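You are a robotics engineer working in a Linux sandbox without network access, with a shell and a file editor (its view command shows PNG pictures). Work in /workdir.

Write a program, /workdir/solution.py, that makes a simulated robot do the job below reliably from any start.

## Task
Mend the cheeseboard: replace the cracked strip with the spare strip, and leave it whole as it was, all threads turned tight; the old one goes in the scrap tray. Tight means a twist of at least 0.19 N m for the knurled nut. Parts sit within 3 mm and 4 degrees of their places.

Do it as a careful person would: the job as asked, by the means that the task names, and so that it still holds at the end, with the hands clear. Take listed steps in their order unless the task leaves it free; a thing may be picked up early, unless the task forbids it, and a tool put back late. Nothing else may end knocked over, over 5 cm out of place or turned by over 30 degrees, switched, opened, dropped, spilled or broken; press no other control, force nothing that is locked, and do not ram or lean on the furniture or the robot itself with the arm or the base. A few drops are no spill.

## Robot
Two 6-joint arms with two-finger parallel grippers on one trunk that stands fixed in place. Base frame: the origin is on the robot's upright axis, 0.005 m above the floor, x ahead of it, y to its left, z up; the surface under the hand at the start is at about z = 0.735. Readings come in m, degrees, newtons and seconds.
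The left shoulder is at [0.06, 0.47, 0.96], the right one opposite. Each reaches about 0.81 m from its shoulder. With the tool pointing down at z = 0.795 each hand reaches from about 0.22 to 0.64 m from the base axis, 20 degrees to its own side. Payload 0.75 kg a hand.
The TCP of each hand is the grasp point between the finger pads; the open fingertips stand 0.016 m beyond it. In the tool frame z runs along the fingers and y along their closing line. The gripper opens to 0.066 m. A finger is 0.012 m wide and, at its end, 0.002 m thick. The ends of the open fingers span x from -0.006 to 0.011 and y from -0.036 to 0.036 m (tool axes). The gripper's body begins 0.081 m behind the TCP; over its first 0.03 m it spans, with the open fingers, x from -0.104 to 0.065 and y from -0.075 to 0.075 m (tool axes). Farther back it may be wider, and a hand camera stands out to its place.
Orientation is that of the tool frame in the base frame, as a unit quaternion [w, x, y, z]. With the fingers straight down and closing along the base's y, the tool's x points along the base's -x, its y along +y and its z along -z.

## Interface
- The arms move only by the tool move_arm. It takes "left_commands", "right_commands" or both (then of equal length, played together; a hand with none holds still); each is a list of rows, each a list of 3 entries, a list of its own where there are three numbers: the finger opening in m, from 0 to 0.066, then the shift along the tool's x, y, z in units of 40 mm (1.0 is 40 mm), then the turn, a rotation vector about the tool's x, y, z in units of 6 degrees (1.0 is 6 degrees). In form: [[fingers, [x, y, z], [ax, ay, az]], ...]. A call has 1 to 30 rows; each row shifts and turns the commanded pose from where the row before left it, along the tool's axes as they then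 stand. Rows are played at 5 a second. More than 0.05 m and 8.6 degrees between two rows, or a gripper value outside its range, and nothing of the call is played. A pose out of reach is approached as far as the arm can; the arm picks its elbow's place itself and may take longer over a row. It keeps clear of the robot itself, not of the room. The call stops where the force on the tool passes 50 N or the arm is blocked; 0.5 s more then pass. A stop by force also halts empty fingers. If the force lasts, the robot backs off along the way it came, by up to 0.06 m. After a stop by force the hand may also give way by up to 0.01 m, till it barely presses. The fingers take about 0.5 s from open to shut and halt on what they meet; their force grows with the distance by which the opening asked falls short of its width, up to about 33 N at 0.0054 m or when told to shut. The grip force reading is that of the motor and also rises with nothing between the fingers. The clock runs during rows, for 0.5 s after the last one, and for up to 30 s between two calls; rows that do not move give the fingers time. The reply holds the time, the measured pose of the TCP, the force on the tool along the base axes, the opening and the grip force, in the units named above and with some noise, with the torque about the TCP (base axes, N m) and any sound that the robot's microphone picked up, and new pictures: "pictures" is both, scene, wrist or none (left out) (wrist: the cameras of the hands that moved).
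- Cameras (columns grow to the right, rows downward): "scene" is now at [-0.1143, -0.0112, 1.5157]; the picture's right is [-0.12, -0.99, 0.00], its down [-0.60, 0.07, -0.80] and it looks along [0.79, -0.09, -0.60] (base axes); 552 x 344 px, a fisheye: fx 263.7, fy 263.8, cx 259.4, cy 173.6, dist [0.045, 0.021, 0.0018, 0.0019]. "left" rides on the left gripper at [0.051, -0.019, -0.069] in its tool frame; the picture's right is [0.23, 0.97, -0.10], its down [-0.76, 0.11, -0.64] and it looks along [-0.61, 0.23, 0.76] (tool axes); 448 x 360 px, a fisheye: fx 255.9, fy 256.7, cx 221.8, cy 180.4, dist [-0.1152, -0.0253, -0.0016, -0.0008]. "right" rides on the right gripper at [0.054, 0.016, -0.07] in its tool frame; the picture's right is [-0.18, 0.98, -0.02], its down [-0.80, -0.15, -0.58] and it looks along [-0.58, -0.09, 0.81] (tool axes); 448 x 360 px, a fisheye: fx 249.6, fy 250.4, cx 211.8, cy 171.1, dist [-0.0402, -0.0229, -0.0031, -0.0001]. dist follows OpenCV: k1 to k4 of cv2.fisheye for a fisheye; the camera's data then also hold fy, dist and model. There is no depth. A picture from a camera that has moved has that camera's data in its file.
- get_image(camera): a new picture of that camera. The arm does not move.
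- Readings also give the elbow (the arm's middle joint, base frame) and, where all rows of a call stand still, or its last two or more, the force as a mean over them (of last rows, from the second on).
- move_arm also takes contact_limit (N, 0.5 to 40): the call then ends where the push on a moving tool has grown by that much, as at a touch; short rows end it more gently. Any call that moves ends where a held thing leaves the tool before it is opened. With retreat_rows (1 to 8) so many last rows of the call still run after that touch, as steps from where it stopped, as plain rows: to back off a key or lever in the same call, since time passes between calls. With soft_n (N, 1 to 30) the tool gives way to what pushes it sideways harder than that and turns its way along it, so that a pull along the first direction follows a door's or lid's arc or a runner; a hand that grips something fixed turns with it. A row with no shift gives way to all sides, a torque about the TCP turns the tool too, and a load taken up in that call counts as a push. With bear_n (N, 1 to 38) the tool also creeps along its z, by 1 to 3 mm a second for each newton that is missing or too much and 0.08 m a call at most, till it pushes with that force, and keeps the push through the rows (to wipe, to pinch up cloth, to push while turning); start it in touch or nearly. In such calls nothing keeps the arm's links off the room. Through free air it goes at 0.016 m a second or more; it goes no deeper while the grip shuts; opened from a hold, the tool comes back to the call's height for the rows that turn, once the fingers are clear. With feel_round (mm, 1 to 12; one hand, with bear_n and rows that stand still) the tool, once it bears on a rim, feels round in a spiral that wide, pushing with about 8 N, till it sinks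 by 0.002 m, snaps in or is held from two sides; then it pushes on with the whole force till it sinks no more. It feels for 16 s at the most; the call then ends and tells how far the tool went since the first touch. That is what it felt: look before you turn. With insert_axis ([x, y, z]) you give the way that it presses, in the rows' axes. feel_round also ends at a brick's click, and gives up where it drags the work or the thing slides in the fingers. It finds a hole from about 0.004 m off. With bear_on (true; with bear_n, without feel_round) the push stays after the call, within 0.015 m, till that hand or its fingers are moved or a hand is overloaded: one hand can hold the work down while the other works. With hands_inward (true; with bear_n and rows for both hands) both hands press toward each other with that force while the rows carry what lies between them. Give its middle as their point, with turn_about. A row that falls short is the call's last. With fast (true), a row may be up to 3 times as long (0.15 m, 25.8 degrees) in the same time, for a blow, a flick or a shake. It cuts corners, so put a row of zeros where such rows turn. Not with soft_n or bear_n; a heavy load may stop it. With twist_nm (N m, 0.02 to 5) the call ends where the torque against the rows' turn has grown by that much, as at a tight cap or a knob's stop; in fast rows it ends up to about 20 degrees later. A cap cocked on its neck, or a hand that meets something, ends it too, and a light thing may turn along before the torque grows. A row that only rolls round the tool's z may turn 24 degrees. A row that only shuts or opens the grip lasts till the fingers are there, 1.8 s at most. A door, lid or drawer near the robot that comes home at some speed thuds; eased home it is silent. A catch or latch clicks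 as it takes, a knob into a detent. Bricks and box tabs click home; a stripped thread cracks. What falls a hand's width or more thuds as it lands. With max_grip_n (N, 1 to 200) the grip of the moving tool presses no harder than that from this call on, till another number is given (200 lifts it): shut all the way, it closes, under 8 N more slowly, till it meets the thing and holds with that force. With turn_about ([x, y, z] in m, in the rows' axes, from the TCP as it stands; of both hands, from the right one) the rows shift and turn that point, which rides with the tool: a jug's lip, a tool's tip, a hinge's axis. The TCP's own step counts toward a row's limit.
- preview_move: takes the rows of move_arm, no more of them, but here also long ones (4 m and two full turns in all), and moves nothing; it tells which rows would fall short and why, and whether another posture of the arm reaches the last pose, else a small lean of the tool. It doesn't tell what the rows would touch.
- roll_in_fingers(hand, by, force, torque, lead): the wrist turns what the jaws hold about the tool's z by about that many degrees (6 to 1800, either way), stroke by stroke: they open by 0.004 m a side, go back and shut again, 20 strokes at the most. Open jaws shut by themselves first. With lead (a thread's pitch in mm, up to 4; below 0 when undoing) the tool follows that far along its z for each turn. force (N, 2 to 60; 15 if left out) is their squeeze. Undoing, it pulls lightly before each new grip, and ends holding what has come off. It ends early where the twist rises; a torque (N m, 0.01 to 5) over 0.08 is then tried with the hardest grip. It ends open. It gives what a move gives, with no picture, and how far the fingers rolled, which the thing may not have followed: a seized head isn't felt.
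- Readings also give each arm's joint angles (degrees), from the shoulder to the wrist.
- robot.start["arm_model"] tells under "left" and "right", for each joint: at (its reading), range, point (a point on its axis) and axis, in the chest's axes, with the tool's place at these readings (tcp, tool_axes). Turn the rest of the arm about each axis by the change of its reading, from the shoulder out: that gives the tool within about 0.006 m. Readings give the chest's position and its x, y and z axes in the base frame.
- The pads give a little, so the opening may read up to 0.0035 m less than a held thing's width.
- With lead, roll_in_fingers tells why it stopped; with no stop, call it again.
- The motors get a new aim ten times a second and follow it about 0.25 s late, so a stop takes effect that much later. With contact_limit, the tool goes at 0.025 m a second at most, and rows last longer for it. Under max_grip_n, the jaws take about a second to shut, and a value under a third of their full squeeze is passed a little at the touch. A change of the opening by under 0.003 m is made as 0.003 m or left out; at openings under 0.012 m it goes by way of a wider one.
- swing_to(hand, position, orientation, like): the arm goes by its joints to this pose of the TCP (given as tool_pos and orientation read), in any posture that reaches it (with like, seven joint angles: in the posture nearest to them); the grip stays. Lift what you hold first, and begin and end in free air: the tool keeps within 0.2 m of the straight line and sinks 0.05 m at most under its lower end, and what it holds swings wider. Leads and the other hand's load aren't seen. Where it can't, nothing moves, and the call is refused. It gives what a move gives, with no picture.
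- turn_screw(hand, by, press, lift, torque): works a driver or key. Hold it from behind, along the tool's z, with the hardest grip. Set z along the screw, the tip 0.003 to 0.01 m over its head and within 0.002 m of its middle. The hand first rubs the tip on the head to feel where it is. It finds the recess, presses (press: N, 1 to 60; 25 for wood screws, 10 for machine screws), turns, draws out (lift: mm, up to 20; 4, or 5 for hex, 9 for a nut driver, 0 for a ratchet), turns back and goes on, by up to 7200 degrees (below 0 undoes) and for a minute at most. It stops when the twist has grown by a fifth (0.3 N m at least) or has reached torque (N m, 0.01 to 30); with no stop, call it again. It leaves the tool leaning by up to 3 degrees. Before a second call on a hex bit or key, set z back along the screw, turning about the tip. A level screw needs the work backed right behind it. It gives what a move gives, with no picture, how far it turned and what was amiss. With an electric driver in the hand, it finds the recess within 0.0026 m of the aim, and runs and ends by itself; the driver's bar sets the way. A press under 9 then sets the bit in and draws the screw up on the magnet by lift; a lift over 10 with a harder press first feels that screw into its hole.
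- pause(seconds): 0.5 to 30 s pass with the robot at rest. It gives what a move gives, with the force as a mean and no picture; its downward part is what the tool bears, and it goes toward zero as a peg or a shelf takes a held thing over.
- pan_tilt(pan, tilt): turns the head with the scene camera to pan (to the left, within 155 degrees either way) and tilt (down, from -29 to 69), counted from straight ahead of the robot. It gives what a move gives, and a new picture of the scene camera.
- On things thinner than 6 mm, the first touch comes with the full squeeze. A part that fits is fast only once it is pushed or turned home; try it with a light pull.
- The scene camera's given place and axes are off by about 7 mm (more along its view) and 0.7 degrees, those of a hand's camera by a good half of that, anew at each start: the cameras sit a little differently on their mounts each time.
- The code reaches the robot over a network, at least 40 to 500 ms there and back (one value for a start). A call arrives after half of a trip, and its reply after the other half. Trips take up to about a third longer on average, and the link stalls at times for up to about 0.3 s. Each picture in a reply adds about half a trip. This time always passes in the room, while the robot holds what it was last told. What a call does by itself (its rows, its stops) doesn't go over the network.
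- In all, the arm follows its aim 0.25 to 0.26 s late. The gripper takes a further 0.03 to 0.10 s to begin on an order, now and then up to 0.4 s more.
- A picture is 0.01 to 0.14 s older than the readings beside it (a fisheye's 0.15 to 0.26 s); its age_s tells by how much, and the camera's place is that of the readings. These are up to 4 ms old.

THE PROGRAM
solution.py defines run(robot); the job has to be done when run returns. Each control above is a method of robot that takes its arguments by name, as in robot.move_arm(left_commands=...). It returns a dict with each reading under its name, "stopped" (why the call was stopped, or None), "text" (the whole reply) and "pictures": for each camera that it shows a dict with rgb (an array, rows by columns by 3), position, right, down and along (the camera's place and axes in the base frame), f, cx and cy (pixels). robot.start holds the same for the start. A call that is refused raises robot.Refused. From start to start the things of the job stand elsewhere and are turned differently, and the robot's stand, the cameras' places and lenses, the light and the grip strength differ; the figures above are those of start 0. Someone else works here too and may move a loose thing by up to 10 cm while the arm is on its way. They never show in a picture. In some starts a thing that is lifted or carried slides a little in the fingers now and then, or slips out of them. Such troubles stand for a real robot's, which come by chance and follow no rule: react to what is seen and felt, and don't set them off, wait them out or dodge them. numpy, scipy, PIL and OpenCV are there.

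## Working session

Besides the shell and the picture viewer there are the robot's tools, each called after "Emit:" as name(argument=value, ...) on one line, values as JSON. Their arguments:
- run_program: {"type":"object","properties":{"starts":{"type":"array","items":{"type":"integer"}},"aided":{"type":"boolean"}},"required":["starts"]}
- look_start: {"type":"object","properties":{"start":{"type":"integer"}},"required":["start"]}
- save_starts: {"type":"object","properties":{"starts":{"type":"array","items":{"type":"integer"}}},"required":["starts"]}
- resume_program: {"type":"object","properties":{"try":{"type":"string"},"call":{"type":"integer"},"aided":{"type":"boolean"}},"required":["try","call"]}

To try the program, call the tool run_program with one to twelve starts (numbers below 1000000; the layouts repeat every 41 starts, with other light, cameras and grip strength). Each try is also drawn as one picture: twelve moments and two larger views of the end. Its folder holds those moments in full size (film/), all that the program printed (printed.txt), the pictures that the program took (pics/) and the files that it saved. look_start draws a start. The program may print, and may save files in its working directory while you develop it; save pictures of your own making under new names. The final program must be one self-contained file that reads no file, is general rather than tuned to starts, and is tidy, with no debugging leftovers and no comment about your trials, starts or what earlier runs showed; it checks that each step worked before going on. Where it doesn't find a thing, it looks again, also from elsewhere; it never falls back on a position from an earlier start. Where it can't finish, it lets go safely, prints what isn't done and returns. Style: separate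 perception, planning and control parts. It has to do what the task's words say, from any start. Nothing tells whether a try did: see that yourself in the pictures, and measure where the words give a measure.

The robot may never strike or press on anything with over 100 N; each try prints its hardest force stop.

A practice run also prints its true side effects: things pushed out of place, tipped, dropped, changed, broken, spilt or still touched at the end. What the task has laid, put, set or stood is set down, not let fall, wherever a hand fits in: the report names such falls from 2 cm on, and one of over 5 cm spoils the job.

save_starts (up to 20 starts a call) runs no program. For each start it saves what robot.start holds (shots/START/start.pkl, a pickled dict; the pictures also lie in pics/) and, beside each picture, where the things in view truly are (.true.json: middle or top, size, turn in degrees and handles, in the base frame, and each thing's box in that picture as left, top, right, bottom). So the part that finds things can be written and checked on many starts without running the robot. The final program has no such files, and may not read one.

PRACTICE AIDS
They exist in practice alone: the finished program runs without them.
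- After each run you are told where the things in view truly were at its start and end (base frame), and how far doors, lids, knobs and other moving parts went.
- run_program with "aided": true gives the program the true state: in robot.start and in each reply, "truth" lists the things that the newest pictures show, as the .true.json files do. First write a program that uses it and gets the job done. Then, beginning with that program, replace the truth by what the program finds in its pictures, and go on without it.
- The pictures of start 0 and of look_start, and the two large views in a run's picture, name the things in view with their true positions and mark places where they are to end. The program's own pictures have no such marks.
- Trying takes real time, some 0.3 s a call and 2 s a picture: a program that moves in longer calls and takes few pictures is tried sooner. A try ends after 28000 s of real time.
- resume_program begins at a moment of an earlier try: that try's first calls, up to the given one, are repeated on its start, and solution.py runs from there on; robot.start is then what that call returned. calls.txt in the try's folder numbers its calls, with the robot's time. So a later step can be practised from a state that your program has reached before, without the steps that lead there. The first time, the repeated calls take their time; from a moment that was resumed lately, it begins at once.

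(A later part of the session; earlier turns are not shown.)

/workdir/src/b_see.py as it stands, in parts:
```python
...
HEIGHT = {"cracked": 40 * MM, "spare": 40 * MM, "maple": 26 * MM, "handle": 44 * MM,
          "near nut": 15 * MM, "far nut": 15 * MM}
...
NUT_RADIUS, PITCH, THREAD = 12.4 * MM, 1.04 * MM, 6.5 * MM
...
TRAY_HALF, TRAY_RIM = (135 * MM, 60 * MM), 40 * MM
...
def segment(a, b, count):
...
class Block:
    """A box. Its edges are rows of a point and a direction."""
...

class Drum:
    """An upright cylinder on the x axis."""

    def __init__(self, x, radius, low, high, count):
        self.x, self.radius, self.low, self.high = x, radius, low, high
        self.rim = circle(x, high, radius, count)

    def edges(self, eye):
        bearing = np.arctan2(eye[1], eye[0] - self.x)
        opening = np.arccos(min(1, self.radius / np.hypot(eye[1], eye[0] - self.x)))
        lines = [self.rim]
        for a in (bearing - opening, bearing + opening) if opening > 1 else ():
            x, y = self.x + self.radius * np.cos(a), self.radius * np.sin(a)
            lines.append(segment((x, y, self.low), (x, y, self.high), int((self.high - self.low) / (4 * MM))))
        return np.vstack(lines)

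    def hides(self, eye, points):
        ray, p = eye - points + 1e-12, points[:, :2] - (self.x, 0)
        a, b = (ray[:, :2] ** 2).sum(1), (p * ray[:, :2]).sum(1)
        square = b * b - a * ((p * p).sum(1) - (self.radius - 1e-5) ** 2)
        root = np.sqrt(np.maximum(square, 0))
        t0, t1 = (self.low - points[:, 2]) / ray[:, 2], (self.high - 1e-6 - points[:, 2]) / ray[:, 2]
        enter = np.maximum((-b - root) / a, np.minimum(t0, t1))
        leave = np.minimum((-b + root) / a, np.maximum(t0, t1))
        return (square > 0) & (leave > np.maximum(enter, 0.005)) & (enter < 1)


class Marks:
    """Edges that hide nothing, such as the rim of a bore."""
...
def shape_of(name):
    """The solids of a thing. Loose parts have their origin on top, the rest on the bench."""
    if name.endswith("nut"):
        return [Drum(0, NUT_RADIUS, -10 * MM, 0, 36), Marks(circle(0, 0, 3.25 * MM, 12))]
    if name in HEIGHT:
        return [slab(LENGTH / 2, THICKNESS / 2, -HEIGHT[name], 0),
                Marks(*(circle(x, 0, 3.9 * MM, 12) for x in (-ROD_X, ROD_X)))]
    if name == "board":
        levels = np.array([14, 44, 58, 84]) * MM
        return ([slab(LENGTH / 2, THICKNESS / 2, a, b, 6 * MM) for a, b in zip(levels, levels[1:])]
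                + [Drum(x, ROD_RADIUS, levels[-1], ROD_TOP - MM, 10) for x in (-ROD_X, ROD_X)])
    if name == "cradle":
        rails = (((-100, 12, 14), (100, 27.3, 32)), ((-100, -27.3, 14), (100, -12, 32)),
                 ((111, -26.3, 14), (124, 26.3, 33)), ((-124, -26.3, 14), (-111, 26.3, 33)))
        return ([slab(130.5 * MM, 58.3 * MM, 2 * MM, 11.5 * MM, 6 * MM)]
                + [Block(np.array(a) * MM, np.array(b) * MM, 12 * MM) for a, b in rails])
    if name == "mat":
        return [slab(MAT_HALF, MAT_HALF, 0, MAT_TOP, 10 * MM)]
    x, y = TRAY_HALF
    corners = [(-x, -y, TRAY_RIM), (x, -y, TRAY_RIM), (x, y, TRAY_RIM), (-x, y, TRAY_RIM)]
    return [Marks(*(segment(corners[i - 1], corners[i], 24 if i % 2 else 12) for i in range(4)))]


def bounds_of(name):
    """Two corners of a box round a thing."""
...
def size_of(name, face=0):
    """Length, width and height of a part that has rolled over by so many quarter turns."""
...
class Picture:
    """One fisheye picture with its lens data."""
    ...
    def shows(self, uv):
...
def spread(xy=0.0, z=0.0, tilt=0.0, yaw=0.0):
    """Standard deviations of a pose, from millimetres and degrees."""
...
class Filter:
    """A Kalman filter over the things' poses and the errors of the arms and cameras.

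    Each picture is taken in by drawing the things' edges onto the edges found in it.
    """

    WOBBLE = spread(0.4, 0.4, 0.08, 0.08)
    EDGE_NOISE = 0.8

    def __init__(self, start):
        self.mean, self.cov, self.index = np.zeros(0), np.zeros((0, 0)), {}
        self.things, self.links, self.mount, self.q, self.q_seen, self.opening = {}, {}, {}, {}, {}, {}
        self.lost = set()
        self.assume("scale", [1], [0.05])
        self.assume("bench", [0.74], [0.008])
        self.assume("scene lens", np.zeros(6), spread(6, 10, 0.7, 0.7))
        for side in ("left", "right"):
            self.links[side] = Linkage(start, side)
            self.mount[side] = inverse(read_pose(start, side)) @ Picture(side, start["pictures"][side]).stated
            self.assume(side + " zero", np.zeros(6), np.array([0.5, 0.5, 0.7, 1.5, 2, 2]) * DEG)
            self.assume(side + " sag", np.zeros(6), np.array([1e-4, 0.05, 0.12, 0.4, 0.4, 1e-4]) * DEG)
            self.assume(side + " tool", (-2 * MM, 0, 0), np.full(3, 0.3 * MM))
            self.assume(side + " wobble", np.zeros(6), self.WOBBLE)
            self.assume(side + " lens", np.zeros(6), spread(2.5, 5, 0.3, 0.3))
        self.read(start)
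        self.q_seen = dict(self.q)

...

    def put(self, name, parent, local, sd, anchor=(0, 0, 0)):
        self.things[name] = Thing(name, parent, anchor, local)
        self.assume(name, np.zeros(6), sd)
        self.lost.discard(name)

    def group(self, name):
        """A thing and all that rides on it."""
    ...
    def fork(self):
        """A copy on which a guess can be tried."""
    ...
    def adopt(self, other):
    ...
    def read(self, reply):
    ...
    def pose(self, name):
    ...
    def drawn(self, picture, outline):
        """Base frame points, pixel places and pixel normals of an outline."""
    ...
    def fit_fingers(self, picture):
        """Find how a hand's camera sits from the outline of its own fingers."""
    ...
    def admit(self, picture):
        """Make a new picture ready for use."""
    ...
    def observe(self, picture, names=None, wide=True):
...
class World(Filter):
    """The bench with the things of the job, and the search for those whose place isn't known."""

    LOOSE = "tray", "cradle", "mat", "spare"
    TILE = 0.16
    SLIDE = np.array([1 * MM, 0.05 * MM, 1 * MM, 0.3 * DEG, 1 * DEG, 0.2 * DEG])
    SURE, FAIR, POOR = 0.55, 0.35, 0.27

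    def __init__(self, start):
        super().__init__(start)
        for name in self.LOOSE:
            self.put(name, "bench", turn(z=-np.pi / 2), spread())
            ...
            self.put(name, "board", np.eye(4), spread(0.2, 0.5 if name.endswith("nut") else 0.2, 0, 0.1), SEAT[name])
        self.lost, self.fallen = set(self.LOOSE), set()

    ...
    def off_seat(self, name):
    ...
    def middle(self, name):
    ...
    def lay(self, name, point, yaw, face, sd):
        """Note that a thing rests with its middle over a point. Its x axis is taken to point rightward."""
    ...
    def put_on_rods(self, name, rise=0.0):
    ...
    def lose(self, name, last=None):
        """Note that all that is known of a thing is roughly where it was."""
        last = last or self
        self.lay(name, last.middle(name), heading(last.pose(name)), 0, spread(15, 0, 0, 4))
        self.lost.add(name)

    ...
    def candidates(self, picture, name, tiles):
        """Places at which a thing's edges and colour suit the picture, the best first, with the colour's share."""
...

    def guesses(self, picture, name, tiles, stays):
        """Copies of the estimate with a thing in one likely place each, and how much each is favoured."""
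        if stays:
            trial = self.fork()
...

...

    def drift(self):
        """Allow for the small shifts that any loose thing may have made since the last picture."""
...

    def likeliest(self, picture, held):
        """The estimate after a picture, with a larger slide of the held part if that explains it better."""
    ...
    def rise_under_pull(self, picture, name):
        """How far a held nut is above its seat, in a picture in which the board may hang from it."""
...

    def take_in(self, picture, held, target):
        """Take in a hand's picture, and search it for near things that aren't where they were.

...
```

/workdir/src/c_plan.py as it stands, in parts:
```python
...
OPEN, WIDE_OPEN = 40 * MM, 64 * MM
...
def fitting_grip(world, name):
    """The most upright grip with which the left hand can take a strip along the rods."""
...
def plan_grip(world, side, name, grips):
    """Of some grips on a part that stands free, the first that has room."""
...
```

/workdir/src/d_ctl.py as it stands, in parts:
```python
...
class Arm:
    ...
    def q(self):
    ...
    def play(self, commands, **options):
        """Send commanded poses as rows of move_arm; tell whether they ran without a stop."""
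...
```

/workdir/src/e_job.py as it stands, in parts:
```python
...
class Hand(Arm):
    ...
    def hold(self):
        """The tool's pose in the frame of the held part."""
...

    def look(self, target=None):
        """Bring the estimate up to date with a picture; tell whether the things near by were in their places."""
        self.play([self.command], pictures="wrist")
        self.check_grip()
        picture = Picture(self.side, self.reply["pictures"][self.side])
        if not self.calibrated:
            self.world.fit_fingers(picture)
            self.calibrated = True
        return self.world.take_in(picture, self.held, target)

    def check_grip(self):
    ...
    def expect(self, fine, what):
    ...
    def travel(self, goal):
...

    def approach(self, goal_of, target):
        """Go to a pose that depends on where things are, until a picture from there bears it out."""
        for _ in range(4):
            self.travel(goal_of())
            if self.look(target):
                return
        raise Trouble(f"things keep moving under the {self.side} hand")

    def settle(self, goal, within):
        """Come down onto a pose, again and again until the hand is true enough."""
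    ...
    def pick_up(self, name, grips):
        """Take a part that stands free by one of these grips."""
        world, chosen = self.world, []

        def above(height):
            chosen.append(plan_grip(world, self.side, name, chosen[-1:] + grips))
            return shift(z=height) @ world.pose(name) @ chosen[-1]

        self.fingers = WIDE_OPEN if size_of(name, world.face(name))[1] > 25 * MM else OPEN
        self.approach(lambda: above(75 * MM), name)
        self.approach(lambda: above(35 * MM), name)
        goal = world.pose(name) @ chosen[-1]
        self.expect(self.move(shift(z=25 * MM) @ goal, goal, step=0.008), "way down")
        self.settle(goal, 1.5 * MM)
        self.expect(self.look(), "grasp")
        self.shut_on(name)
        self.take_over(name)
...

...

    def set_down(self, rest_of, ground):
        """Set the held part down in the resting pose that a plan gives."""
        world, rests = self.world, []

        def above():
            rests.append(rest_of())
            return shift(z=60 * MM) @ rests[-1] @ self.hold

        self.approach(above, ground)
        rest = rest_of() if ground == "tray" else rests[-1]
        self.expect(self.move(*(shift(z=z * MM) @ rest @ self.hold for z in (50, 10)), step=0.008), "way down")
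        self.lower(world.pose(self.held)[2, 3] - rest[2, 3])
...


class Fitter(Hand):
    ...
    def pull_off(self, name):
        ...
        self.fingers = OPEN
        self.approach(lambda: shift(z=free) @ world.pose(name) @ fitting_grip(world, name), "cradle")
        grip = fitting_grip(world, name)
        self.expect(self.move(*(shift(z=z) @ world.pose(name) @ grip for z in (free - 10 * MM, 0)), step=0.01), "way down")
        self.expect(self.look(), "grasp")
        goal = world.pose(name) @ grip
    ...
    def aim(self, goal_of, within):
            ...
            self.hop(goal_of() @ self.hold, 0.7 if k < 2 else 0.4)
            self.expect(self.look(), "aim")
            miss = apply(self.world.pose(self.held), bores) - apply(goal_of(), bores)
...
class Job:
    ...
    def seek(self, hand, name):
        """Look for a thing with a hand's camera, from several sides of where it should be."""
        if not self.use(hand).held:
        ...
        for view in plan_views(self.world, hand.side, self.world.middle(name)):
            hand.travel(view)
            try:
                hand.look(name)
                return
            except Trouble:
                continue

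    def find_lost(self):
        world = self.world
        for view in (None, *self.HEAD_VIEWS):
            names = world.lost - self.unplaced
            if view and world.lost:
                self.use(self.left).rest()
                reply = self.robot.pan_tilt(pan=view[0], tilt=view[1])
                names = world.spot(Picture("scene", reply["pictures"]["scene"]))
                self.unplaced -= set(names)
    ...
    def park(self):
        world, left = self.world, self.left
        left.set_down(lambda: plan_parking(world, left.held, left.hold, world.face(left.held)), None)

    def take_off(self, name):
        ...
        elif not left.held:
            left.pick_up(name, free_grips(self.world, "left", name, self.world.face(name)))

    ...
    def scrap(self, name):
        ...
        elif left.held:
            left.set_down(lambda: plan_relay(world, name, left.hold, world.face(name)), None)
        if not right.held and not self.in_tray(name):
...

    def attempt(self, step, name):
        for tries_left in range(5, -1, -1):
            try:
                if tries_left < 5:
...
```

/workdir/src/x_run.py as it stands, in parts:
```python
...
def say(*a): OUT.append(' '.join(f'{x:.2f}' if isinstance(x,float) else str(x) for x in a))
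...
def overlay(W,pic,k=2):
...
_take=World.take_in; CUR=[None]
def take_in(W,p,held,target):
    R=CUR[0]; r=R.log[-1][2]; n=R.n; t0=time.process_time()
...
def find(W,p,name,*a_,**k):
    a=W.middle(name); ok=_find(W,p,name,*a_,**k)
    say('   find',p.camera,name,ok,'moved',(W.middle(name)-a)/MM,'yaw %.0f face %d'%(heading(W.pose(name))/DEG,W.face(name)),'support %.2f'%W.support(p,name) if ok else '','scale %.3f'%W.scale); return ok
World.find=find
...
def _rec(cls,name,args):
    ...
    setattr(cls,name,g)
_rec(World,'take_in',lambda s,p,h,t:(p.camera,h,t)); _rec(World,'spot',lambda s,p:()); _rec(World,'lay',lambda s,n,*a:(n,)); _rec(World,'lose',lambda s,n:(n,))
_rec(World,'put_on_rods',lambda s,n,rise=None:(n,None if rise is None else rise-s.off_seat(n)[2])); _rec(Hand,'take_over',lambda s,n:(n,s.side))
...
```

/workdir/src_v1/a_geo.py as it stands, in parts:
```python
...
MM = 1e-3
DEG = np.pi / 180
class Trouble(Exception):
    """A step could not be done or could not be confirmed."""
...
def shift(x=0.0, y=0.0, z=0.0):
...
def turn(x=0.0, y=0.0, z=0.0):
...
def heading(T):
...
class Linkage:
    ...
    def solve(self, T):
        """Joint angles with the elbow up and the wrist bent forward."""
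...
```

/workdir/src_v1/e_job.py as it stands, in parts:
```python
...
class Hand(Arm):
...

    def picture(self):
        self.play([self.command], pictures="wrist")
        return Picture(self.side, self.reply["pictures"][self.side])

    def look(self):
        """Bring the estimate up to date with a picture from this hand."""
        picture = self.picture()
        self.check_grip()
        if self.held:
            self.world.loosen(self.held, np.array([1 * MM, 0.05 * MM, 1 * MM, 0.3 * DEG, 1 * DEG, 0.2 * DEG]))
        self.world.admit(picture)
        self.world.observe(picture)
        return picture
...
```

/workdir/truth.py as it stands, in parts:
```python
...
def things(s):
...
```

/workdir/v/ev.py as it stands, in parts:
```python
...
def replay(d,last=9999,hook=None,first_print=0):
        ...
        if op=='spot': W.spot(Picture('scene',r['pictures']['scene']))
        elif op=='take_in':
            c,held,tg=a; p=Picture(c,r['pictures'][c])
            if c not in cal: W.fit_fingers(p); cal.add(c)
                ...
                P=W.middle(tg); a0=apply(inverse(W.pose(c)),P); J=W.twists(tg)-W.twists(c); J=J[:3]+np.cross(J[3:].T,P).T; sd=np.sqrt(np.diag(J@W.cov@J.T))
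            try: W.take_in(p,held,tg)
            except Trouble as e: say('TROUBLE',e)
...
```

```bash
cd /workdir && python3 - <<'E'
def sub(f,a,b):
    s=open(f).read(); assert s.count(a)==1,(f,a,s.count(a)); open(f,'w').write(s.replace(a,b))
B='src/b_see.py'; D='src/d_ctl.py'; J='src/e_job.py'
sub(B,'''class Drum:''','''class Basin(Block):
    """A box that is open on top, and so is taken to hide only its own edges."""

    def edges(self, eye):
        return self.lines[~super().hides(eye, self.lines[:, :3])]

    def hides(self, eye, points):
        return np.zeros(len(points), bool)


class Drum:''')
sub(B,'''    x, y = TRAY_HALF
    corners = [(-x, -y, TRAY_RIM), (x, -y, TRAY_RIM), (x, y, TRAY_RIM), (-x, y, TRAY_RIM)]
    return [Marks(*(segment(corners[i - 1], corners[i], 24 if i % 2 else 12) for i in range(4)))]
''','''    return [Basin(*bounds_of(name), 5 * MM)]
''')
sub(B,"WOBBLE = spread(0.4, 0.4, 0.08, 0.08)","WOBBLE = spread(0.7, 0.7, 0.13, 0.1)")
sub(B,"np.array([0.5, 0.5, 0.7, 1.5, 2, 2]) * DEG","np.array([1.5, 1, 1.2, 2.7, 2.5, 2]) * DEG")
sub(B,'''spread(2.5, 5, 0.3, 0.3))
''','''spread(2.5, 6, 0.3, 0.3))
            self.tie_fingertips(side)
''')
sub(B,'''    def put(self, name, parent''','''    def tie_fingertips(self, side):
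        """Whatever the errors of an arm's joints, its fingertips are within millimetres of where they are read."""
        links = self.links[side]
        point = np.array([0.38, links.shoulder[1] / 2, 0.85])
        self.q[side] = links.solve(shift(*point) @ turn(y=np.pi))
        twists = self.twists(side)
        slope = twists[:3] + np.cross(twists[3:].T, point).T
        shared = slope @ self.cov
        self.cov = self.cov - shared.T @ np.linalg.solve(shared @ slope.T + np.eye(3) * (4 * MM) ** 2, shared)

    def put(self, name, parent''')
s=open(B).read(); i=s.index("    def guesses(self"); j=s.index("    def drift(self")
s=s[:i]+'''    def guesses(self, picture, name, tiles):
        """Copies of the estimate with a lost thing in one likely place each, and how much each is favoured."""
        if name in self.fallen and np.linalg.norm(self.off_seat(name)[:2]) < 10 * MM:
            trial = self.fork()
            trial.put_on_rods(name, THREAD * name.endswith("nut"))
            yield trial, 1.0
        places = self.candidates(picture, name, tiles)
        for weight, point, yaw, face in places:
            trial = self.fork()
            trial.lay(name, point, yaw, face, spread(10, 1.5, 0.5, 2) if name in HEIGHT else spread(20, 0, 0, 3))
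            yield trial, weight / max(place[0] for place in places)
        if picture.camera != "scene":
            trial = self.fork()
            trial.lost.discard(name)
            yield trial, 1.0

    def find(self, picture, name, tiles):
        """Search some tiles of the bench for a lost thing; tell whether the picture shows it."""
        best, winner = 0.0, None
        for trial, favour in self.guesses(picture, name, tiles):
            trial.observe(picture, trial.group(name), wide=picture.camera != "scene")
            in_view = picture.shows(trial.drawn(picture, {name: Block(*bounds_of(name)).lines})[1]).mean()
            support = trial.support(picture, name) * min(1, 2 * in_view)
            if support > self.FAIR and support * favour > best:
                best, winner = support * favour, trial
        if winner:
            self.adopt(winner)
        return winner is not None

    def spot(self, picture):
        """Search a picture of the whole bench for the lost things; tell which ones now have a rough place.

        The mat hardly shows from so far away, so it is taken to be somewhere under the spare strip.
        """
        trial = self.fork()
        trial.admit(picture)
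        trial.observe(picture)
        tiles = list(itertools.product(np.arange(0.27, 0.65, self.TILE), np.arange(-0.42, 0.6, self.TILE)))
        spotted = [name for name in self.things if name in self.lost - {"mat"} and trial.find(picture, name, tiles)]
        if "mat" in self.lost and "spare" in spotted:
            trial.lay("mat", trial.middle("spare"), heading(trial.pose("spare")), 0, spread())
            spotted.append("mat")
        for name in spotted:
            self.lose(name, trial)
        return spotted

    def search(self, picture, held, name):
        """Search a hand's picture for a lost thing round its last place; tell whether it was found."""
        self.take_in(picture, held)
        last = self.middle(name)[:2]
        if not self.find(picture, name, last + np.array(list(itertools.product((-0.5, 0.5), repeat=2))) * self.TILE):
            return False
        if np.linalg.norm(self.middle(name)[:2] - last) < 5 * MM:
            self.trusted.add(name)
        return True

'''+s[j:]
i=s.index("    def take_in(self")
s=s[:i]+'''    def is_borne_out(self, picture, name, needed):
        """Whether a picture shows a thing in its place or, as is then noted, just beside it."""
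        if not self.support(picture, name, 45) < needed:
            return True
        trial = self.fork()
        trial.lay(name, self.middle(name), heading(self.pose(name)), self.face(name), spread(4, 0.5, 0.2, 1.5))
        trial.observe(picture, trial.group(name))
        if trial.support(picture, name) > max(self.SURE, self.support(picture, name) + 0.1):
            self.adopt(trial)
            return True
        return name in self.trusted

    def take_in(self, picture, held, targets=None):
        """Take in a hand's picture.

        Given a list of targets, make sure that these are in their places and nothing near by is plainly gone.
        """
        self.admit(picture)
        self.drift()
        trial, hand = self.likeliest(picture, held), self.pose(picture.camera)[:2, 3]
        near = [name for name in self.known if targets is not None and self.things[name].parent == "bench"
                and (name in targets or np.linalg.norm(self.middle(name)[:2] - hand) < 0.16)]
        gone = [name for name in near if not trial.is_borne_out(picture, name, self.SURE if name in targets else self.POOR)]
        for name in gone:
            self.lose(name)
        if gone:
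            raise Trouble(f"the {gone[0]} is not seen in its place")
        self.adopt(trial)
'''
s=s.replace("SURE, FAIR, POOR = 0.55, 0.35, 0.27","SURE, FAIR, POOR = 0.48, 0.35, 0.22")
s=s.replace("self.lost, self.fallen = set(self.LOOSE), set()","self.lost, self.fallen, self.trusted = set(self.LOOSE), set(), set()")
s=s.replace("self.lay(name, last.middle(name), heading(last.pose(name)), 0, spread(15, 0, 0, 4))","self.lay(name, last.middle(name), heading(last.pose(name)), last.face(name), spread(15, 0, 0, 4))")
open(B,'w').write(s)

sub(J,'''    def look(self, target=None):
        """Bring the estimate up to date with a picture; tell whether the things near by were in their places."""
        self.play([self.command], pictures="wrist")
        self.check_grip()
        picture = Picture(self.side, self.reply["pictures"][self.side])
        if not self.calibrated:
            self.world.fit_fingers(picture)
            self.calibrated = True
        return self.world.take_in(picture, self.held, target)
''','''    def picture(self):
        self.play([self.command], pictures="wrist")
        self.check_grip()
        picture = Picture(self.side, self.reply["pictures"][self.side])
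        if not self.calibrated:
            self.world.fit_fingers(picture)
            self.calibrated = True
        return picture

    def look(self, targets=None):
        self.world.take_in(self.picture(), self.held, targets)
''')
sub(J,'''    def approach(self, goal_of, target):
        """Go to a pose that depends on where things are, until a picture from there bears it out."""
        for _ in range(4):
            self.travel(goal_of())
            if self.look(target):
                return
        raise Trouble(f"things keep moving under the {self.side} hand")
''','''    def approach(self, goal, *targets):
        """Go to a pose, and see from there that things are still in their places."""
        self.travel(goal)
        self.look(targets)
''')
sub(J,'''        world, chosen = self.world, []

        def above(height):
            chosen.append(plan_grip(world, self.side, name, chosen[-1:] + grips))
            return shift(z=height) @ world.pose(name) @ chosen[-1]

        self.fingers = WIDE_OPEN if size_of(name, world.face(name))[1] > 25 * MM else OPEN
        self.approach(lambda: above(75 * MM), name)
        self.approach(lambda: above(35 * MM), name)
        goal = world.pose(name) @ chosen[-1]
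''','''        world = self.world
        self.fingers = WIDE_OPEN if size_of(name, world.face(name))[1] > 25 * MM else OPEN
        grip = plan_grip(world, self.side, name, grips)
        for height in (75 * MM, 35 * MM):
            self.approach(shift(z=height) @ world.pose(name) @ grip, name)
        goal = world.pose(name) @ grip
''')
sub(J,'''        self.settle(goal, 1.5 * MM)
        self.expect(self.look(), "grasp")
''','''        self.settle(goal, 1.5 * MM)
        self.look([])
''')
sub(J,'''    def set_down(self, rest_of, ground):
        """Set the held part down in the resting pose that a plan gives."""
        world, rests = self.world, []

        def above():
            rests.append(rest_of())
            return shift(z=60 * MM) @ rests[-1] @ self.hold

        self.approach(above, ground)
        rest = rest_of() if ground == "tray" else rests[-1]
''','''    def set_down(self, rest, *targets):
        """Set the held part down in a resting pose."""
        world = self.world
        self.approach(shift(z=60 * MM) @ rest @ self.hold, *targets)
''')
sub(J,'''        self.approach(lambda: shift(z=free) @ world.pose(name) @ fitting_grip(world, name), "cradle")
        grip = fitting_grip(world, name)
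''','''        grip = fitting_grip(world, name)
        self.approach(shift(z=free) @ world.pose(name) @ grip, "cradle")
''')
sub(J,'''            self.play([self.command], pictures="wrist")
            self.check_grip()
            seen = self.world.rise_under_pull(Picture(self.side, self.reply["pictures"][self.side]), name)
''','''            seen = self.world.rise_under_pull(self.picture(), name)
''')
s=open(J).read()
s=s.replace('self.expect(self.look(), "grasp")','self.look()').replace('self.expect(self.look(), "aim")','self.look()').replace('approach(lambda: ','approach(').replace('set_down(lambda: ','set_down(').replace("world.face(left.held)), None)","world.face(left.held)))").replace("world.face(name)), None)","world.face(name)))")
open(J,'w').write(s)
sub(J,'''        """Look for a thing with a hand's camera, from several sides of where it should be."""''','''        """Look at a thing from well above; if it is lost, from several sides of where it should be."""''')
sub(J,'''            hand.travel(view)
            try:
                hand.look(name)
                return
            except Trouble:
                continue
''','''            if name not in self.world.lost:
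                return hand.approach(view, name)
            hand.travel(view)
            if self.world.search(hand.picture(), hand.held, name):
                return
''')
sub(J,'''    def attempt(self, step, name):
''','''    def attempt(self, step, name):
        self.world.trusted.clear()
''')
X='src/x_run.py'
sub(X,"def take_in(W,p,held,target):","def take_in(W,p,held,target=None):")
sub(X,"lambda s,p,h,t:(p.camera,h,t));","lambda s,p,h,t=None:(p.camera,h,t)); _rec(World,'search',lambda s,p,h,t:(p.camera,h,t));")
sub(X,"    say('   find',","    cv2.imwrite(f'o{CUR[0].n:03d}.jpg',overlay(W,p))\n    say('   find',")
V='v/ev.py'
sub(V,"elif op=='take_in':","elif op in('take_in','search'):")
sub(V,"c,held,tg=a;","c,held,tgs=a; tgs=[tgs] if isinstance(tgs,str) else tgs; tg=tgs[0] if tgs else None;")
sub(V,"try: W.take_in(p,held,tg)","try:\n                if tg=='spare' and 'mat' in W.lost: W.search(p,held,'mat')\n                W.search(p,held,tg) if tg in W.lost else W.take_in(p,held,tgs)")
E
cat > v/evs.sh <<'E'
#!/bin/bash
# evs.sh run:last ...
export OMP_NUM_THREADS=1; cd /workdir
printf '%s\n' "$@" | tr ':' ' ' | xargs -P2 -L1 python3 v/ev.py
for a in "$@"; do echo == $a; grep -v truth v/${a%%:*}/out.txt | grep -B1 ' inn\|TROUB' | grep -v '^--' | sed 's/| hold.*//' | awk '/^        inn/{print;next}{printf "%s",$0}' | sed 's/  */ /g; s/ t [0-9]* look/ /' | cut -c1-190; done
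E
chmod +x v/evs.sh; v/evs.sh 022_start5:250 022_start76:217 022_start9:25 022_start4:300
```

```text
== 022_start5:250
 find right tray True moved [-6.56 4.81 -1.02] yaw -107 face 0 support 0.90 scale 0.988 inn [-8.5 14.4 1.1] sd [18.2 19.5 9.5] s -0.026(0.021) z 5.2 tr[-3. -0.] cr[ 0. -4.] ma[94. -8.] [ 0.5
 find left cradle True moved [-1.27 -1.25 1.87] yaw -94 face 0 support 0.64 scale 0.994 inn [18.2 15.5 -7.8] sd [18.6 19. 9.2] s -0.020(0.015) z 3.3 tr[-3. 1.] cr[-1. -5.] ma[94. -8.] [ 1.4 
 find left mat True moved [-96.5 3.29 0.33] yaw -94 face 0 support 0.58 scale 1.004 inn [-94. 2.8 -2.4] sd [15.4 15.3 5.9] s -0.009(0.006) z 0.9 tr[-4. 0.] cr[-2. -2.] ma[-2. -4.] [ 1.5 0. 0
 find left spare True moved [-4.25 -1.89 9.35] yaw -94 face 0 support 0.59 scale 1.007 inn [-4.8 -2. 8.4] sd [15.2 15.3 2.4] s -0.007(0.005) z -0.0 tr[-4. -0.] cr[-1. -3.] ma[-1. -4.] [ 1.5 
15 r 0.4s ['cradle'] tray:0.77 cradle:0.80 inn [-1.5 1.1 2.8] sd [2.4 2.9 3.6] s -0.006(0.004) z -0.5 tr[ 0. -2.] cr[ 0. -2.] ma[-0. -3.] [ 0.7 0.1 -0.8 -2.1 0.9 -0.7]
18 l 0.2s ['cradle'] cradle:0.68 mat:0.59 spare:0.58 inn [-1.1 0.2 -0.7] sd [1.4 1.3 1.7] s -0.005(0.003) z -0.2 tr[ 0. -2.] cr[ 0. -2.] ma[-0. -3.] [ 1.8 0.2 -0.2 -4.3 1. -1.1]
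20 l 0.2s ['cradle'] tray:0.63 cradle:0.69 mat:0.60 spare:0.59 inn [ 0.6 0.2 -0.1] sd [0.8 0.8 1.3] s -0.005(0.003) z -0.1 tr[ 0. -2.] cr[ 1. -2.] ma[ 0. -3.] [ 1.8 0.2 -0.2 -4.3 1. -1.1]
22 l 0.2s ['cradle'] tray:0.38 cradle:0.73 mat:0.49 inn [-0.3 0.2 -0.4] sd [0.9 0.9 1.4] s -0.005(0.003) z -0.2 tr[ 0. -2.] cr[ 1. -2.] ma[-0. -3.] [ 1.7 0.1 -0.2 -4.3 1. -1.1]
25 l 0.2s ['cradle'] tray:0.67 cradle:0.70 mat:0.63 spare:0.59 inn [-0. -0.2 -0.4] sd [1.1 0.8 1.3] s -0.004(0.003) z -0.7 tr[ 1. -2.] cr[ 1. -2.] ma[-0. -2.] [ 1.7 0.1 -0.2 -4.2 1. -1.2]
77 l 0.3s ['cradle'] tray:0.80 cradle:0.65 inn [-0.1 0.1 -2.1] sd [1.3 1.2 1.2] s -0.004(0.002) z -0.0 tr[ 0. -1.] cr[ 0. -2.] ma[-1. -2.] [ 1.7 0.4 -0.2 -4.2 1.1 -1.3]
182 l 0.2s ['cradle'] cradle:0.59 mat:0.65 spare:0.55 near n:0.34 far nu:0.28 inn [-0.2 0.5 -0.3] sd [1.2 1.2 0.8] s -0.004(0.002) z 0.4 tr[-0. -1.] cr[-0. -2.] ma[-2. -2.] [ 1.8 0.4 -0. -4.
201 l 0.2s ['cradle'] cradle:0.65 mat:0.57 spare:0.51 handle:0.41 near n:0.27 inn [-0. 0.5 0.9] sd [0.8 0.8 0.6] s -0.005(0.001) z 0.7 tr[ 0. -1.] cr[-1. -1.] ma[-3. -2.] [ 1.8 0.3 -0.1 -4.4
220 l 0.1s ['cradle'] cradle:0.52 mat:0.55 maple:0.60 handle:0.51 near n:0.33 inn [-0.3 -0.8 0.7] sd [0.9 1. 0.7] s -0.004(0.001) z 0.7 tr[-0. -1.] cr[-1. -0.] ma[-3. -1.] [ 1.8 0.3 -0.1 -4.
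240 r 0.1s ['cracked'] cradle:0.59 cracke:0.71 inn [0.2 2.1 0.8] sd [1. 1.4 1. ] s -0.005(0.001) z 0.8 tr[ 2. -1.] cr[0. 0.] ma[-2. -1.] [ 0.7 -0. -0.5 -1.9 0.9 -0.8]
242 r 0.1s ['cracked'] cradle:0.66 cracke:0.75 inn [-0.2 0.1 0.5] sd [0.2 0.4 0.6] s -0.005(0.001) z 0.8 tr[ 2. -1.] cr[-0. 0.] ma[-2. -1.] [ 0.6 0. -0.5 -1.8 0.9 -0.9]
249 r 0.4s ['tray'] tray:0.94 cracke:0.74 inn [-1.5 0.3 -0.4] sd [1.2 1.7 0.7] s -0.006(0.001) z 1.0 tr[2. 0.] cr[-0. 1.] ma[-2. -1.] [ 0.6 0. -0.6 -1.8 0.9 -0.9]
== 022_start76:217
 find right tray True moved [ -5.89 -16.73 2.4 ] yaw -68 face 0 support 0.90 scale 1.026 inn [-11.3 -17.6 2.7] sd [18.5 19.2 9.4] s -0.042(0.022) z 7.9 tr[-0. -4.] cr[-2. 5.] ma[92. 8.] [ 0.
 find left cradle True moved [ 2.06 -6.47 0.38] yaw -88 face 0 support 0.65 scale 1.036 inn [10.3 3.5 1. ] sd [18.8 19. 8.7] s -0.032(0.021) z 8.1 tr[-1. -4.] cr[ 0. -1.] ma[92. 8.] [ 0.9 0.
 find left mat True moved [-94.02 -10.01 -0.49] yaw -88 face 0 support 0.61 scale 1.088 inn [-92.6 -8. -19.8] sd [15.5 16. 7.9] s 0.019(0.011) z -9.5 tr[-2. -6.] cr[-1. 1.] ma[-2. -2.] [ 1.2
 find left spare True moved [ 4.8 -4.58 12.84] yaw -88 face 0 support 0.71 scale 1.090 inn [ 5.3 -6.1 12.1] sd [15.3 15.5 3.9] s 0.022(0.009) z -10.4 tr[-2. -6.] cr[-0. 1.] ma[-3. -0.] [ 1.3
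15 r 0.4s ['cradle'] tray:0.83 cradle:0.73 inn [ 1.8 -10.8 10.2] sd [7.5 6.7 4.9] s 0.002(0.005) z -6.8 tr[1. 2.] cr[-2. 3.] ma[-3. -4.] [ 0.9 -0.3 0.1 -0.4 -1.8 0.8]
18 l 0.2s ['cradle'] cradle:0.72 mat:0.40 spare:0.63 inn [-0.6 -0.4 1.7] sd [1.5 1.4 2. ] s -0.001(0.004) z -5.1 tr[2. 1.] cr[-0. 1.] ma[-1. -5.] [ 1.7 -0.3 0.8 -3.3 -0.6 -0.3]
20 l 0.2s ['cradle'] tray:0.77 cradle:0.75 mat:0.27 inn [-0.1 1.2 -2. ] sd [1. 1. 1.8] s 0.002(0.004) z -6.3 tr[3. 1.] cr[-0. 1.] ma[-2. -4.] [ 1.6 -0.5 0.9 -3.1 -0.8 -0.5]
23 l 0.2s ['cradle'] cradle:0.72 mat:0.50 spare:0.71 inn [-1.1 -0.5 0.3] sd [1. 0.9 1.5] s 0.002(0.004) z -6.3 tr[3. 1.] cr[-0. 1.] ma[-2. -4.] [ 1.5 -0.5 0.8 -2.9 -1. -0.6]
87 l 0.2s ['cradle'] tray:0.82 cradle:0.72 mat:0.52 spare:0.55 inn [ 0.5 0.3 -1.7] sd [1.4 1.2 1.5] s -0.001(0.002) z -4.0 tr[2. 2.] cr[-1. 2.] ma[-4. -2.] [ 1.4 -0.5 1.3 -2.9 -0.8 -0.9]
151 l 0.1s ['cradle'] cradle:0.69 spare:0.64 near n:0.41 far nu:0.31 inn [-1.2 0.2 -0.8] sd [1.1 1.1 0.9] s -0.001(0.002) z -3.5 tr[2. 2.] cr[-2. 2.] ma[-6. 2.] [ 1.3 -0.6 1.4 -2.8 -0.7 -1. 
168 l 0.2s ['cradle'] cradle:0.69 spare:0.61 handle:0.70 near n:0.44 far nu:0.29 inn [0.5 0.5 0.3] sd [1. 1.1 0.8] s -0.001(0.002) z -3.6 tr[1. 1.] cr[-3. 3.] ma[-6. 2.] [ 1.3 -0.7 1.4 -2.7 
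186 l 0.2s ['cradle'] cradle:0.55 spare:0.63 maple:0.76 handle:0.70 near n:0.38 far nu:0.33 inn [ 0.7 0.9 -0.3] sd [0.9 1. 0.7] s -0.002(0.002) z -3.1 tr[1. 2.] cr[-3. 3.] ma[-5. 2.] [ 1.2 -
205 r 0.2s ['cracked'] tray:0.73 cracke:0.68 inn [ 2.7 -1.1 2. ] sd [1.2 2.1 1.4] s -0.003(0.001) z -2.4 tr[1. 3.] cr[-3. 4.] ma[-5. 2.] [ 1. 0. -0.1 -0.5 -1.1 1. ]
207 r 0.1s ['cracked'] cracke:0.72 inn [-0.9 0.3 0.8] sd [0.3 0.6 0.7] s -0.003(0.001) z -2.4 tr[1. 3.] cr[-3. 4.] ma[-5. 2.] [ 1. 0.2 -0. -0.4 -1.1 1. ]
216 r 0.5s ['tray'] tray:0.92 cracke:0.73 inn [0.8 0.8 0.8] sd [0.8 1.1 0.7] s -0.003(0.001) z -2.4 tr[1. 4.] cr[-2. 4.] ma[-5. 2.] [ 1. 0.2 0.1 -0.5 -1.2 0.9]
== 022_start9:25
 find right tray True moved [-7.53 3.7 -0.25] yaw -92 face 0 support 0.84 scale 0.997 inn [-9. 7. 0.3] sd [18.4 19.6 9.2] s -0.021(0.022) z -3.2 tr[-7. 3.] cr[-6. 9.] ma[117. 2.] [ 0.2 0.1 -
 find left cradle True moved [ 2.37 -11.64 -3.11] yaw -89 face 0 support 0.59 scale 1.021 inn [ 7.1 -15.7 2.5] sd [18.9 18.8 8.8] s 0.003(0.015) z -7.0 tr[-4. 6.] cr[-4. -3.] ma[117. 2.] [-0
 find left mat True moved [-148.77 4.39 0.11] yaw -89 face 0 support 0.47 scale 1.018 inn [-152.1 4.7 0.7] sd [16.4 15.5 6. ] s 0.000(0.008) z -5.4 tr[-3. 8.] cr[-3. -3.] ma[-32. 7.] [-0.6 0
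12 l 0.6s ['mat'] cradle:0.62 TROUBLE the mat is not seen in its place inn [0. 0. 0.] sd [3.1 3.4 3.2] s 0.000(0.008) z -5.4 tr[-3. 8.] cr[-3. -3.] ma[-32. 7.] [-0.6 0.5 0.1 0.4 0.4 1.1]
 find left spare True moved [ 7.72 -12.4 2.27] yaw -89 face 0 support 0.61 scale 1.018 inn [ 7.2 -12.6 2. ] sd [15.3 15.3 3.2] s -0.001(0.005) z -5.0 tr[-2. 7.] cr[-3. -4.] ma[-36. -6.] [-0.
17 r 0.6s ['cradle'] tray:0.82 cradle:0.74 inn [1.1 9.2 9.8] sd [2.8 3.3 4.3] s 0.000(0.004) z -8.4 tr[-0. 2.] cr[-2. 3.] ma[-35. -9.] [ 1. 0.5 -1.3 -1.7 0.8 -2.1]
20 l 0.5s ['cradle'] tray:0.49 cradle:0.66 mat:0.35 spare:0.58 inn [ -2.3 -11.1 0.7] sd [1.6 1.5 1.8] s -0.001(0.004) z -7.3 tr[-0. 4.] cr[-2. -7.] ma[-34. -8.] [-0.6 1. -0.1 0.4 0. 0.8]
22 l 0.2s ['cradle'] tray:0.65 cradle:0.70 mat:0.46 inn [0.7 0. 1.8] sd [0.9 1. 1.6] s -0.003(0.003) z -3.4 tr[-2. 4.] cr[-2. -8.] ma[-34. -9.] [-0.5 1.4 -0.8 0.3 1. 0.5]
25 l 0.2s ['cradle'] tray:0.43 cradle:0.76 mat:0.42 spare:0.60 inn [ 0.3 2. -1.3] sd [1. 0.8 1.4] s -0.002(0.003) z -3.5 tr[-2. 4.] cr[-2. -7.] ma[-34. -8.] [-0.5 1.4 -0.9 0.3 1. 0.5]
== 022_start4:300
 find right tray True moved [ 9.65 10.09 0.99] yaw -93 face 0 support 0.86 scale 1.010 inn [10.9 27.7 4.8] sd [18. 20.3 9.4] s -0.021(0.021) z 4.8 tr[2. 2.] cr[ -5. -11.] ma[95. -9.] [ 1. 0.
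 find left cradle True moved [ 7.6 7.81 -5.22] yaw -89 face 0 support 0.73 scale 1.032 inn [ 0.4 12.3 -5.9] sd [18.8 18.7 9.5] s 0.000(0.015) z -1.5 tr[-5. 8.] cr[ 3. -3.] ma[95. -9.] [-0.3 
 find left mat True moved [-90.89 5.35 -0.5 ] yaw -90 face 0 support 0.74 scale 1.018 inn [-91.5 5.9 3.1] sd [15.5 15.5 6.3] s -0.014(0.006) z 1.3 tr[-6. 13.] cr[ 4. -3.] ma[ 4. -4.] [-0.3 0
 find left spare True moved [ 0.88 5.71 10.01] yaw -90 face 0 support 0.76 scale 1.019 inn [1.7 6.2 9.4] sd [15.3 15.3 2.5] s -0.013(0.005) z 1.0 tr[-7. 13.] cr[ 3. -3.] ma[ 4. -5.] [-0.4 0.
15 r 0.7s ['cradle'] tray:0.58 mat:0.09 spare:0.16 TROUBLE the cradle is not seen in its place inn [-0.1 0.1 -0.1] sd [3.6 3.4 4.2] s -0.013(0.005) z 1.0 tr[-7. 13.] cr[ 3. -3.] ma[ 4. -5.] 
 find left cradle True moved [-1.01 1.88 -0.05] yaw -90 face 0 support 0.75 scale 1.021 inn [-0.5 0.8 -0.6] sd [15.3 15.2 2.2] s -0.011(0.005) z 0.7 tr[-8. 16.] cr[ 2. -1.] ma[ 2. -2.] [-0.6
20 l 0.2s ['cradle'] tray:0.20 cradle:0.75 mat:0.55 inn [0.2 0.5 0.2] sd [1. 1. 2.] s -0.011(0.004) z 1.2 tr[-8. 16.] cr[ 2. -1.] ma[ 3. -2.] [-0.5 0.6 -0.5 1.1 -0.3 -0. ]
23 l 0.2s ['cradle'] tray:0.06 cradle:0.76 mat:0.69 spare:0.67 inn [ 0.5 0.7 -1.7] sd [1. 0.9 1.5] s -0.009(0.004) z -0.4 tr[-8. 16.] cr[ 3. -1.] ma[ 3. -1.] [-0.6 0.6 -0.5 1.2 -0.4 -0.1]
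76 l 0.1s ['cradle'] tray:0.60 cradle:0.88 inn [ 1.9 -0.6 -0.5] sd [1.4 1.3 1.2] s -0.009(0.002) z -0.6 tr[-3. 15.] cr[4. 1.] ma[3. 0.] [-0.5 0.7 -0.4 1.2 -0.2 -0.2]
193 l 0.2s ['cradle'] cradle:0.65 mat:0.57 near n:0.55 far nu:0.37 inn [0.2 0.1 0.9] sd [1.6 1.5 0.9] s -0.007(0.002) z -1.7 tr[0. 8.] cr[4. 1.] ma[3. 2.] [-0.4 0.7 -0.4 1. -0.5 -0.2]
 find left handle True moved [56.56 26.74 0.31] yaw -90 face 0 support 0.79 scale 1.024 inn [57.3 26. -0. ] sd [15. 15. 0.7] s -0.008(0.002) z -0.5 tr[0. 9.] cr[4. 2.] ma[3. 1.] [-0.4 0.4 -0
209 l 0.2s ['handle'] mat:0.72 handle:0.80 near n:0.83 far nu:0.77 inn [-0.9 1.4 -0.3] sd [0.5 0.6 0.7] s -0.008(0.002) z -0.4 tr[0. 9.] cr[4. 2.] ma[3. 1.] [-0.4 0.4 -0.4 1.1 -0.4 -0.1]
211 l 0.2s ['handle'] mat:0.72 handle:0.78 near n:0.73 far nu:0.69 inn [-0.3 0.2 0.1] sd [0.3 0.4 0.6] s -0.008(0.002) z -0.3 tr[0. 9.] cr[4. 2.] ma[3. 1.] [-0.4 0.4 -0.4 1.1 -0.4 -0.1]
227 l 0.1s ['cradle'] cradle:0.69 mat:0.56 handle:0.22 far nu:0.37 inn [-0. 0.5 0.3] sd [1.1 1.1 0.7] s -0.008(0.002) z -0.1 tr[0. 9.] cr[4. 2.] ma[3. 1.] [-0.4 0.4 -0.4 1.1 -0.4 -0.1]
245 l 0.1s ['cradle'] cradle:0.57 mat:0.52 maple:0.71 handle:0.24 far nu:0.29 inn [-0.4 -1. 0.1] sd [0.8 1. 0.6] s -0.007(0.001) z 0.0 tr[0. 9.] cr[4. 2.] ma[3. 1.] [-0.3 0.3 -0.4 1.1 -0.4 -
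264 r 0.4s ['cracked'] cradle:0.25 TROUBLE the cracked is not seen in its place inn [-0. 0. 0.2] sd [3.3 2.7 3.3] s -0.008(0.001) z 0.4 tr[0. 9.] cr[3. 2.] ma[3. 1.] [ 1.8 0.4 -0.3 -1.8 1. -
 find right cracked True moved [-4.03 -4.59 2.66] yaw -90 face 0 support 0.75 scale 1.025 inn [-15.8 3.4 -1.9] sd [15.4 15.2 3.5] s -0.007(0.001) z -0.1 tr[ 1. 10.] cr[3. 2.] ma[3. 1.] [ 0.2
273 r 0.5s ['tray'] tray:0.56 cracke:0.71 inn [-1.8 -2.3 -1.9] sd [1.8 1.6 1. ] s -0.006(0.001) z -0.3 tr[0. 9.] cr[3. 1.] ma[3. 1.] [ 0.3 0. -0.1 -0.9 1.1 -2.6]
284 l 0.2s ['spare'] mat:0.66 spare:0.72 maple:0.80 handle:0.40 inn [ 0.7 -0.2 0.4] sd [1.1 1.4 0.5] s -0.005(0.001) z -0.7 tr[0. 5.] cr[3. 1.] ma[3. 0.] [-0.4 0.4 -0.4 1.1 -0.4 -0. ]
286 l 0.2s ['spare'] spare:0.74 maple:0.86 handle:0.39 inn [-0.5 0. -0.1] sd [0.2 0.5 0.5] s -0.005(0.001) z -0.7 tr[0. 5.] cr[3. 1.] ma[3. 0.] [-0.4 0.4 -0.4 1.1 -0.4 -0. ]
293 l 0.5s ['cradle'] cradle:0.85 spare:0.71 inn [0.8 0.6 0.4] sd [1.1 1.4 0.5] s -0.005(0.001) z -0.6 tr[0. 5.] cr[4. 1.] ma[4. 0.] [-0.4 0.4 -0.4 1.1 -0.4 -0. ]
```

```bash
cd /workdir && python3 mont.py v/a.png 3 0.62 v/022_start4/o005.jpg v/022_start4/o015.jpg v/022_start9/o005.jpg v/022_start9/o010.jpg v/022_start9/o014.jpg v/022_start9/o017.jpg; export OMP_NUM_THREADS=1; python3 v/cal.py 022_start4 281 > v/c5.txt & python3 v/cal.py 022_start9 30 > v/c76.txt; wait; cat v/c5.txt v/c76.txt | grep -v '^[0-9]*[05] l' | cut -c1-170
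```

```text
5 r tr:0.86 cr:0.74 ma:nan sp:nan [ 1.6  0.3 -1.  -3.5  1.5  0.7] [ 0.4  0.3 -0.2  0.1 -0.1  0. ] tcp err [-2.  -3.5 -0.9] [ 1.  -3.6 -1.6]
8 l tr:nan cr:0.75 ma:0.57 sp:0.67 [-0.5 -0.  -0.3  1.  -0.2 -0.1] [ 0.2 -0.1 -0.   0.  -0.  -0. ] tcp err [-0.6 -0.2  0.6] [ 0.8 -0.5  0.6]
12 l tr:nan cr:0.64 ma:0.73 sp:0.76 [-0.5 -0.1 -0.6  1.2  0.1 -0.1] [-0.7  0.2 -0.3  0.  -0.1  0.1] tcp err [1.  2.2 0.6] [ 0.3 -1.3  0.7]
15 r tr:0.84 cr:0.64 ma:0.61 sp:0.68 [ 0.9  0.9 -1.5 -3.1  2.   0.2] [ 1.5  2.  -0.5  0.2 -0.2  0. ] tcp err [ 1.4 -2.7 -3.3] [-0.7 -3.3 -1.1]
18 l tr:0.66 cr:0.74 ma:0.58 sp:0.65 [-0.5 -0.1 -0.5  1.1  0.  -0.1] [ 0.2  0.2  0.1 -0.1  0.1 -0. ] tcp err [-0.6 -0.2  1. ] [ 0.7 -0.3  0.8]
23 l tr:0.54 cr:0.76 ma:0.66 sp:0.66 [-0.6 -0.2 -0.4  1.1 -0.1 -0.1] [-0.1  0.6 -0.3 -0.   0.   0.2] tcp err [-2.1 -1.8  2.9] [0.9 0.9 0.7]
27 l tr:nan cr:0.73 ma:0.65 sp:0.68 [-0.6 -0.2 -0.4  1.1 -0.1 -0. ] [-0.4  0.5  0.1 -0.1 -0.   0.1] tcp err [-2.2 -1.7  2.5] [0.8 0.8 0.8]
264 r tr:nan cr:0.59 ma:nan sp:nan [ 0.9  0.6 -1.2 -3.1  1.9  0.2] [ 0.3  0.7 -1.1  0.  -0.2  0. ] tcp err [-3.7 -0.9 -2.3] [ 0.1 -2.4 -3.3]
266 r tr:nan cr:0.64 ma:nan sp:nan [ 0.9  0.6 -1.2 -3.1  1.8  0.1] [ 0.4  0.7 -0.6 -0.1 -0.3  0.1] tcp err [-4.7  0.1 -2.9] [ 0.3 -2.2 -3.3]
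268 r tr:nan cr:0.53 ma:nan sp:nan [ 0.9  0.7 -1.2 -3.1  1.8  0.1] [ 0.1  0.8 -0.5 -0.  -0.3  0.1] tcp err [-5.5  0.4 -3.4] [ 0.6 -2.  -3.5]
271 r tr:nan cr:0.62 ma:nan sp:nan [ 0.9  0.7 -1.2 -3.1  1.8  0.1] [-0.1  0.8 -0.1  0.  -0.2  0.1] tcp err [-5.   0.2 -3.9] [ 0.5 -2.1 -3.4]
273 r tr:0.90 cr:nan ma:nan sp:nan [ 0.9  0.6 -1.  -3.1  1.8  0.1] [-0.3 -0.4 -0.9  0.  -0.1  0.2] tcp err [-4.  -0.6 -1.6] [ 2.1 -1.6 -3.1]
281 r tr:0.91 cr:nan ma:nan sp:nan [ 0.9  0.5 -0.9 -3.1  1.7  0.1] [-0.7 -0.4 -1.1  0.1 -0.2  0.2] tcp err [-4.4 -0.8 -1.7] [ 2.2 -1.5 -3. ]
left sag [-0.    0.02 -0.05  0.08  0.06  0.  ] lens [-0.15  1.99 -4.84 -0.19  0.18  0.06]
right sag [ 0.    0.01 -0.05  0.01 -0.02  0.  ] lens [ 0.35 -1.92 -3.19 -0.21  0.11 -0.13]
5 r tr:0.85 cr:nan ma:nan sp:nan [ 0.4 -1.  -1.  -1.4  1.2 -1.6] [-0.1  0.  -0.3  0.  -0.  -0. ] tcp err [-0.8 -4.9  9.6] [-0.9 -0.9 -3.1]
8 l tr:nan cr:0.59 ma:0.39 sp:0.59 [ 0.1  0.4 -0.7  0.4  1.4  0.7] [ 0.2 -0.4 -0.2 -0.1 -0.1  0. ] tcp err [ 0.7  3.7 -1.2] [-0.7 -1.   0.9]
12 l tr:nan cr:0.66 ma:0.47 sp:0.71 [-0.1  0.4 -0.5  0.6  1.1  0.6] [ 0.1 -0.1  0.4 -0.1 -0.   0. ] tcp err [1.8 1.9 0.5] [-1.2  0.1  1. ]
14 l tr:nan cr:0.54 ma:0.58 sp:0.74 [-0.1  0.3 -0.5  0.5  1.2  0.7] [ 0.8 -0.2 -0.6  0.2  0.1  0.1] tcp err [-1.2  2.4  0.9] [-0.8 -0.3  1. ]
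17 r tr:0.82 cr:0.74 ma:nan sp:nan [ 0.5  0.6 -2.6 -1.6  2.2 -1.7] [ 0.3  0.1  1.4 -0.1 -0.1 -0.2] tcp err [ 1.  -0.2  0.2] [-0.6 -1.6 -3. ]
22 l tr:0.78 cr:0.70 ma:0.40 sp:nan [ 0.1  0.3 -0.5  0.4  1.2  0.9] [-0.5 -1.  -0.  -0.1 -0.1 -0. ] tcp err [ 0.4  4.5 -1.7] [ 0.1 -1.   1.1]
29 l tr:nan cr:0.74 ma:0.45 sp:0.65 [ 0.1  0.4 -0.6  0.4  1.2  0.9] [ 0.7 -0.2 -0.2  0.1 -0.1  0.1] tcp err [-0.6  3.3  0.8] [ 0.8 -0.9  1. ]
left sag [-0.   -0.   -0.01 -0.11  0.06  0.  ] lens [-0.02  1.04 -1.02 -0.13 -0.02 -0.04]
right sag [ 0.    0.06 -0.04 -0.01  0.    0.  ] lens [ 0.47 -1.01 12.79  0.14  0.03  0.03]
```

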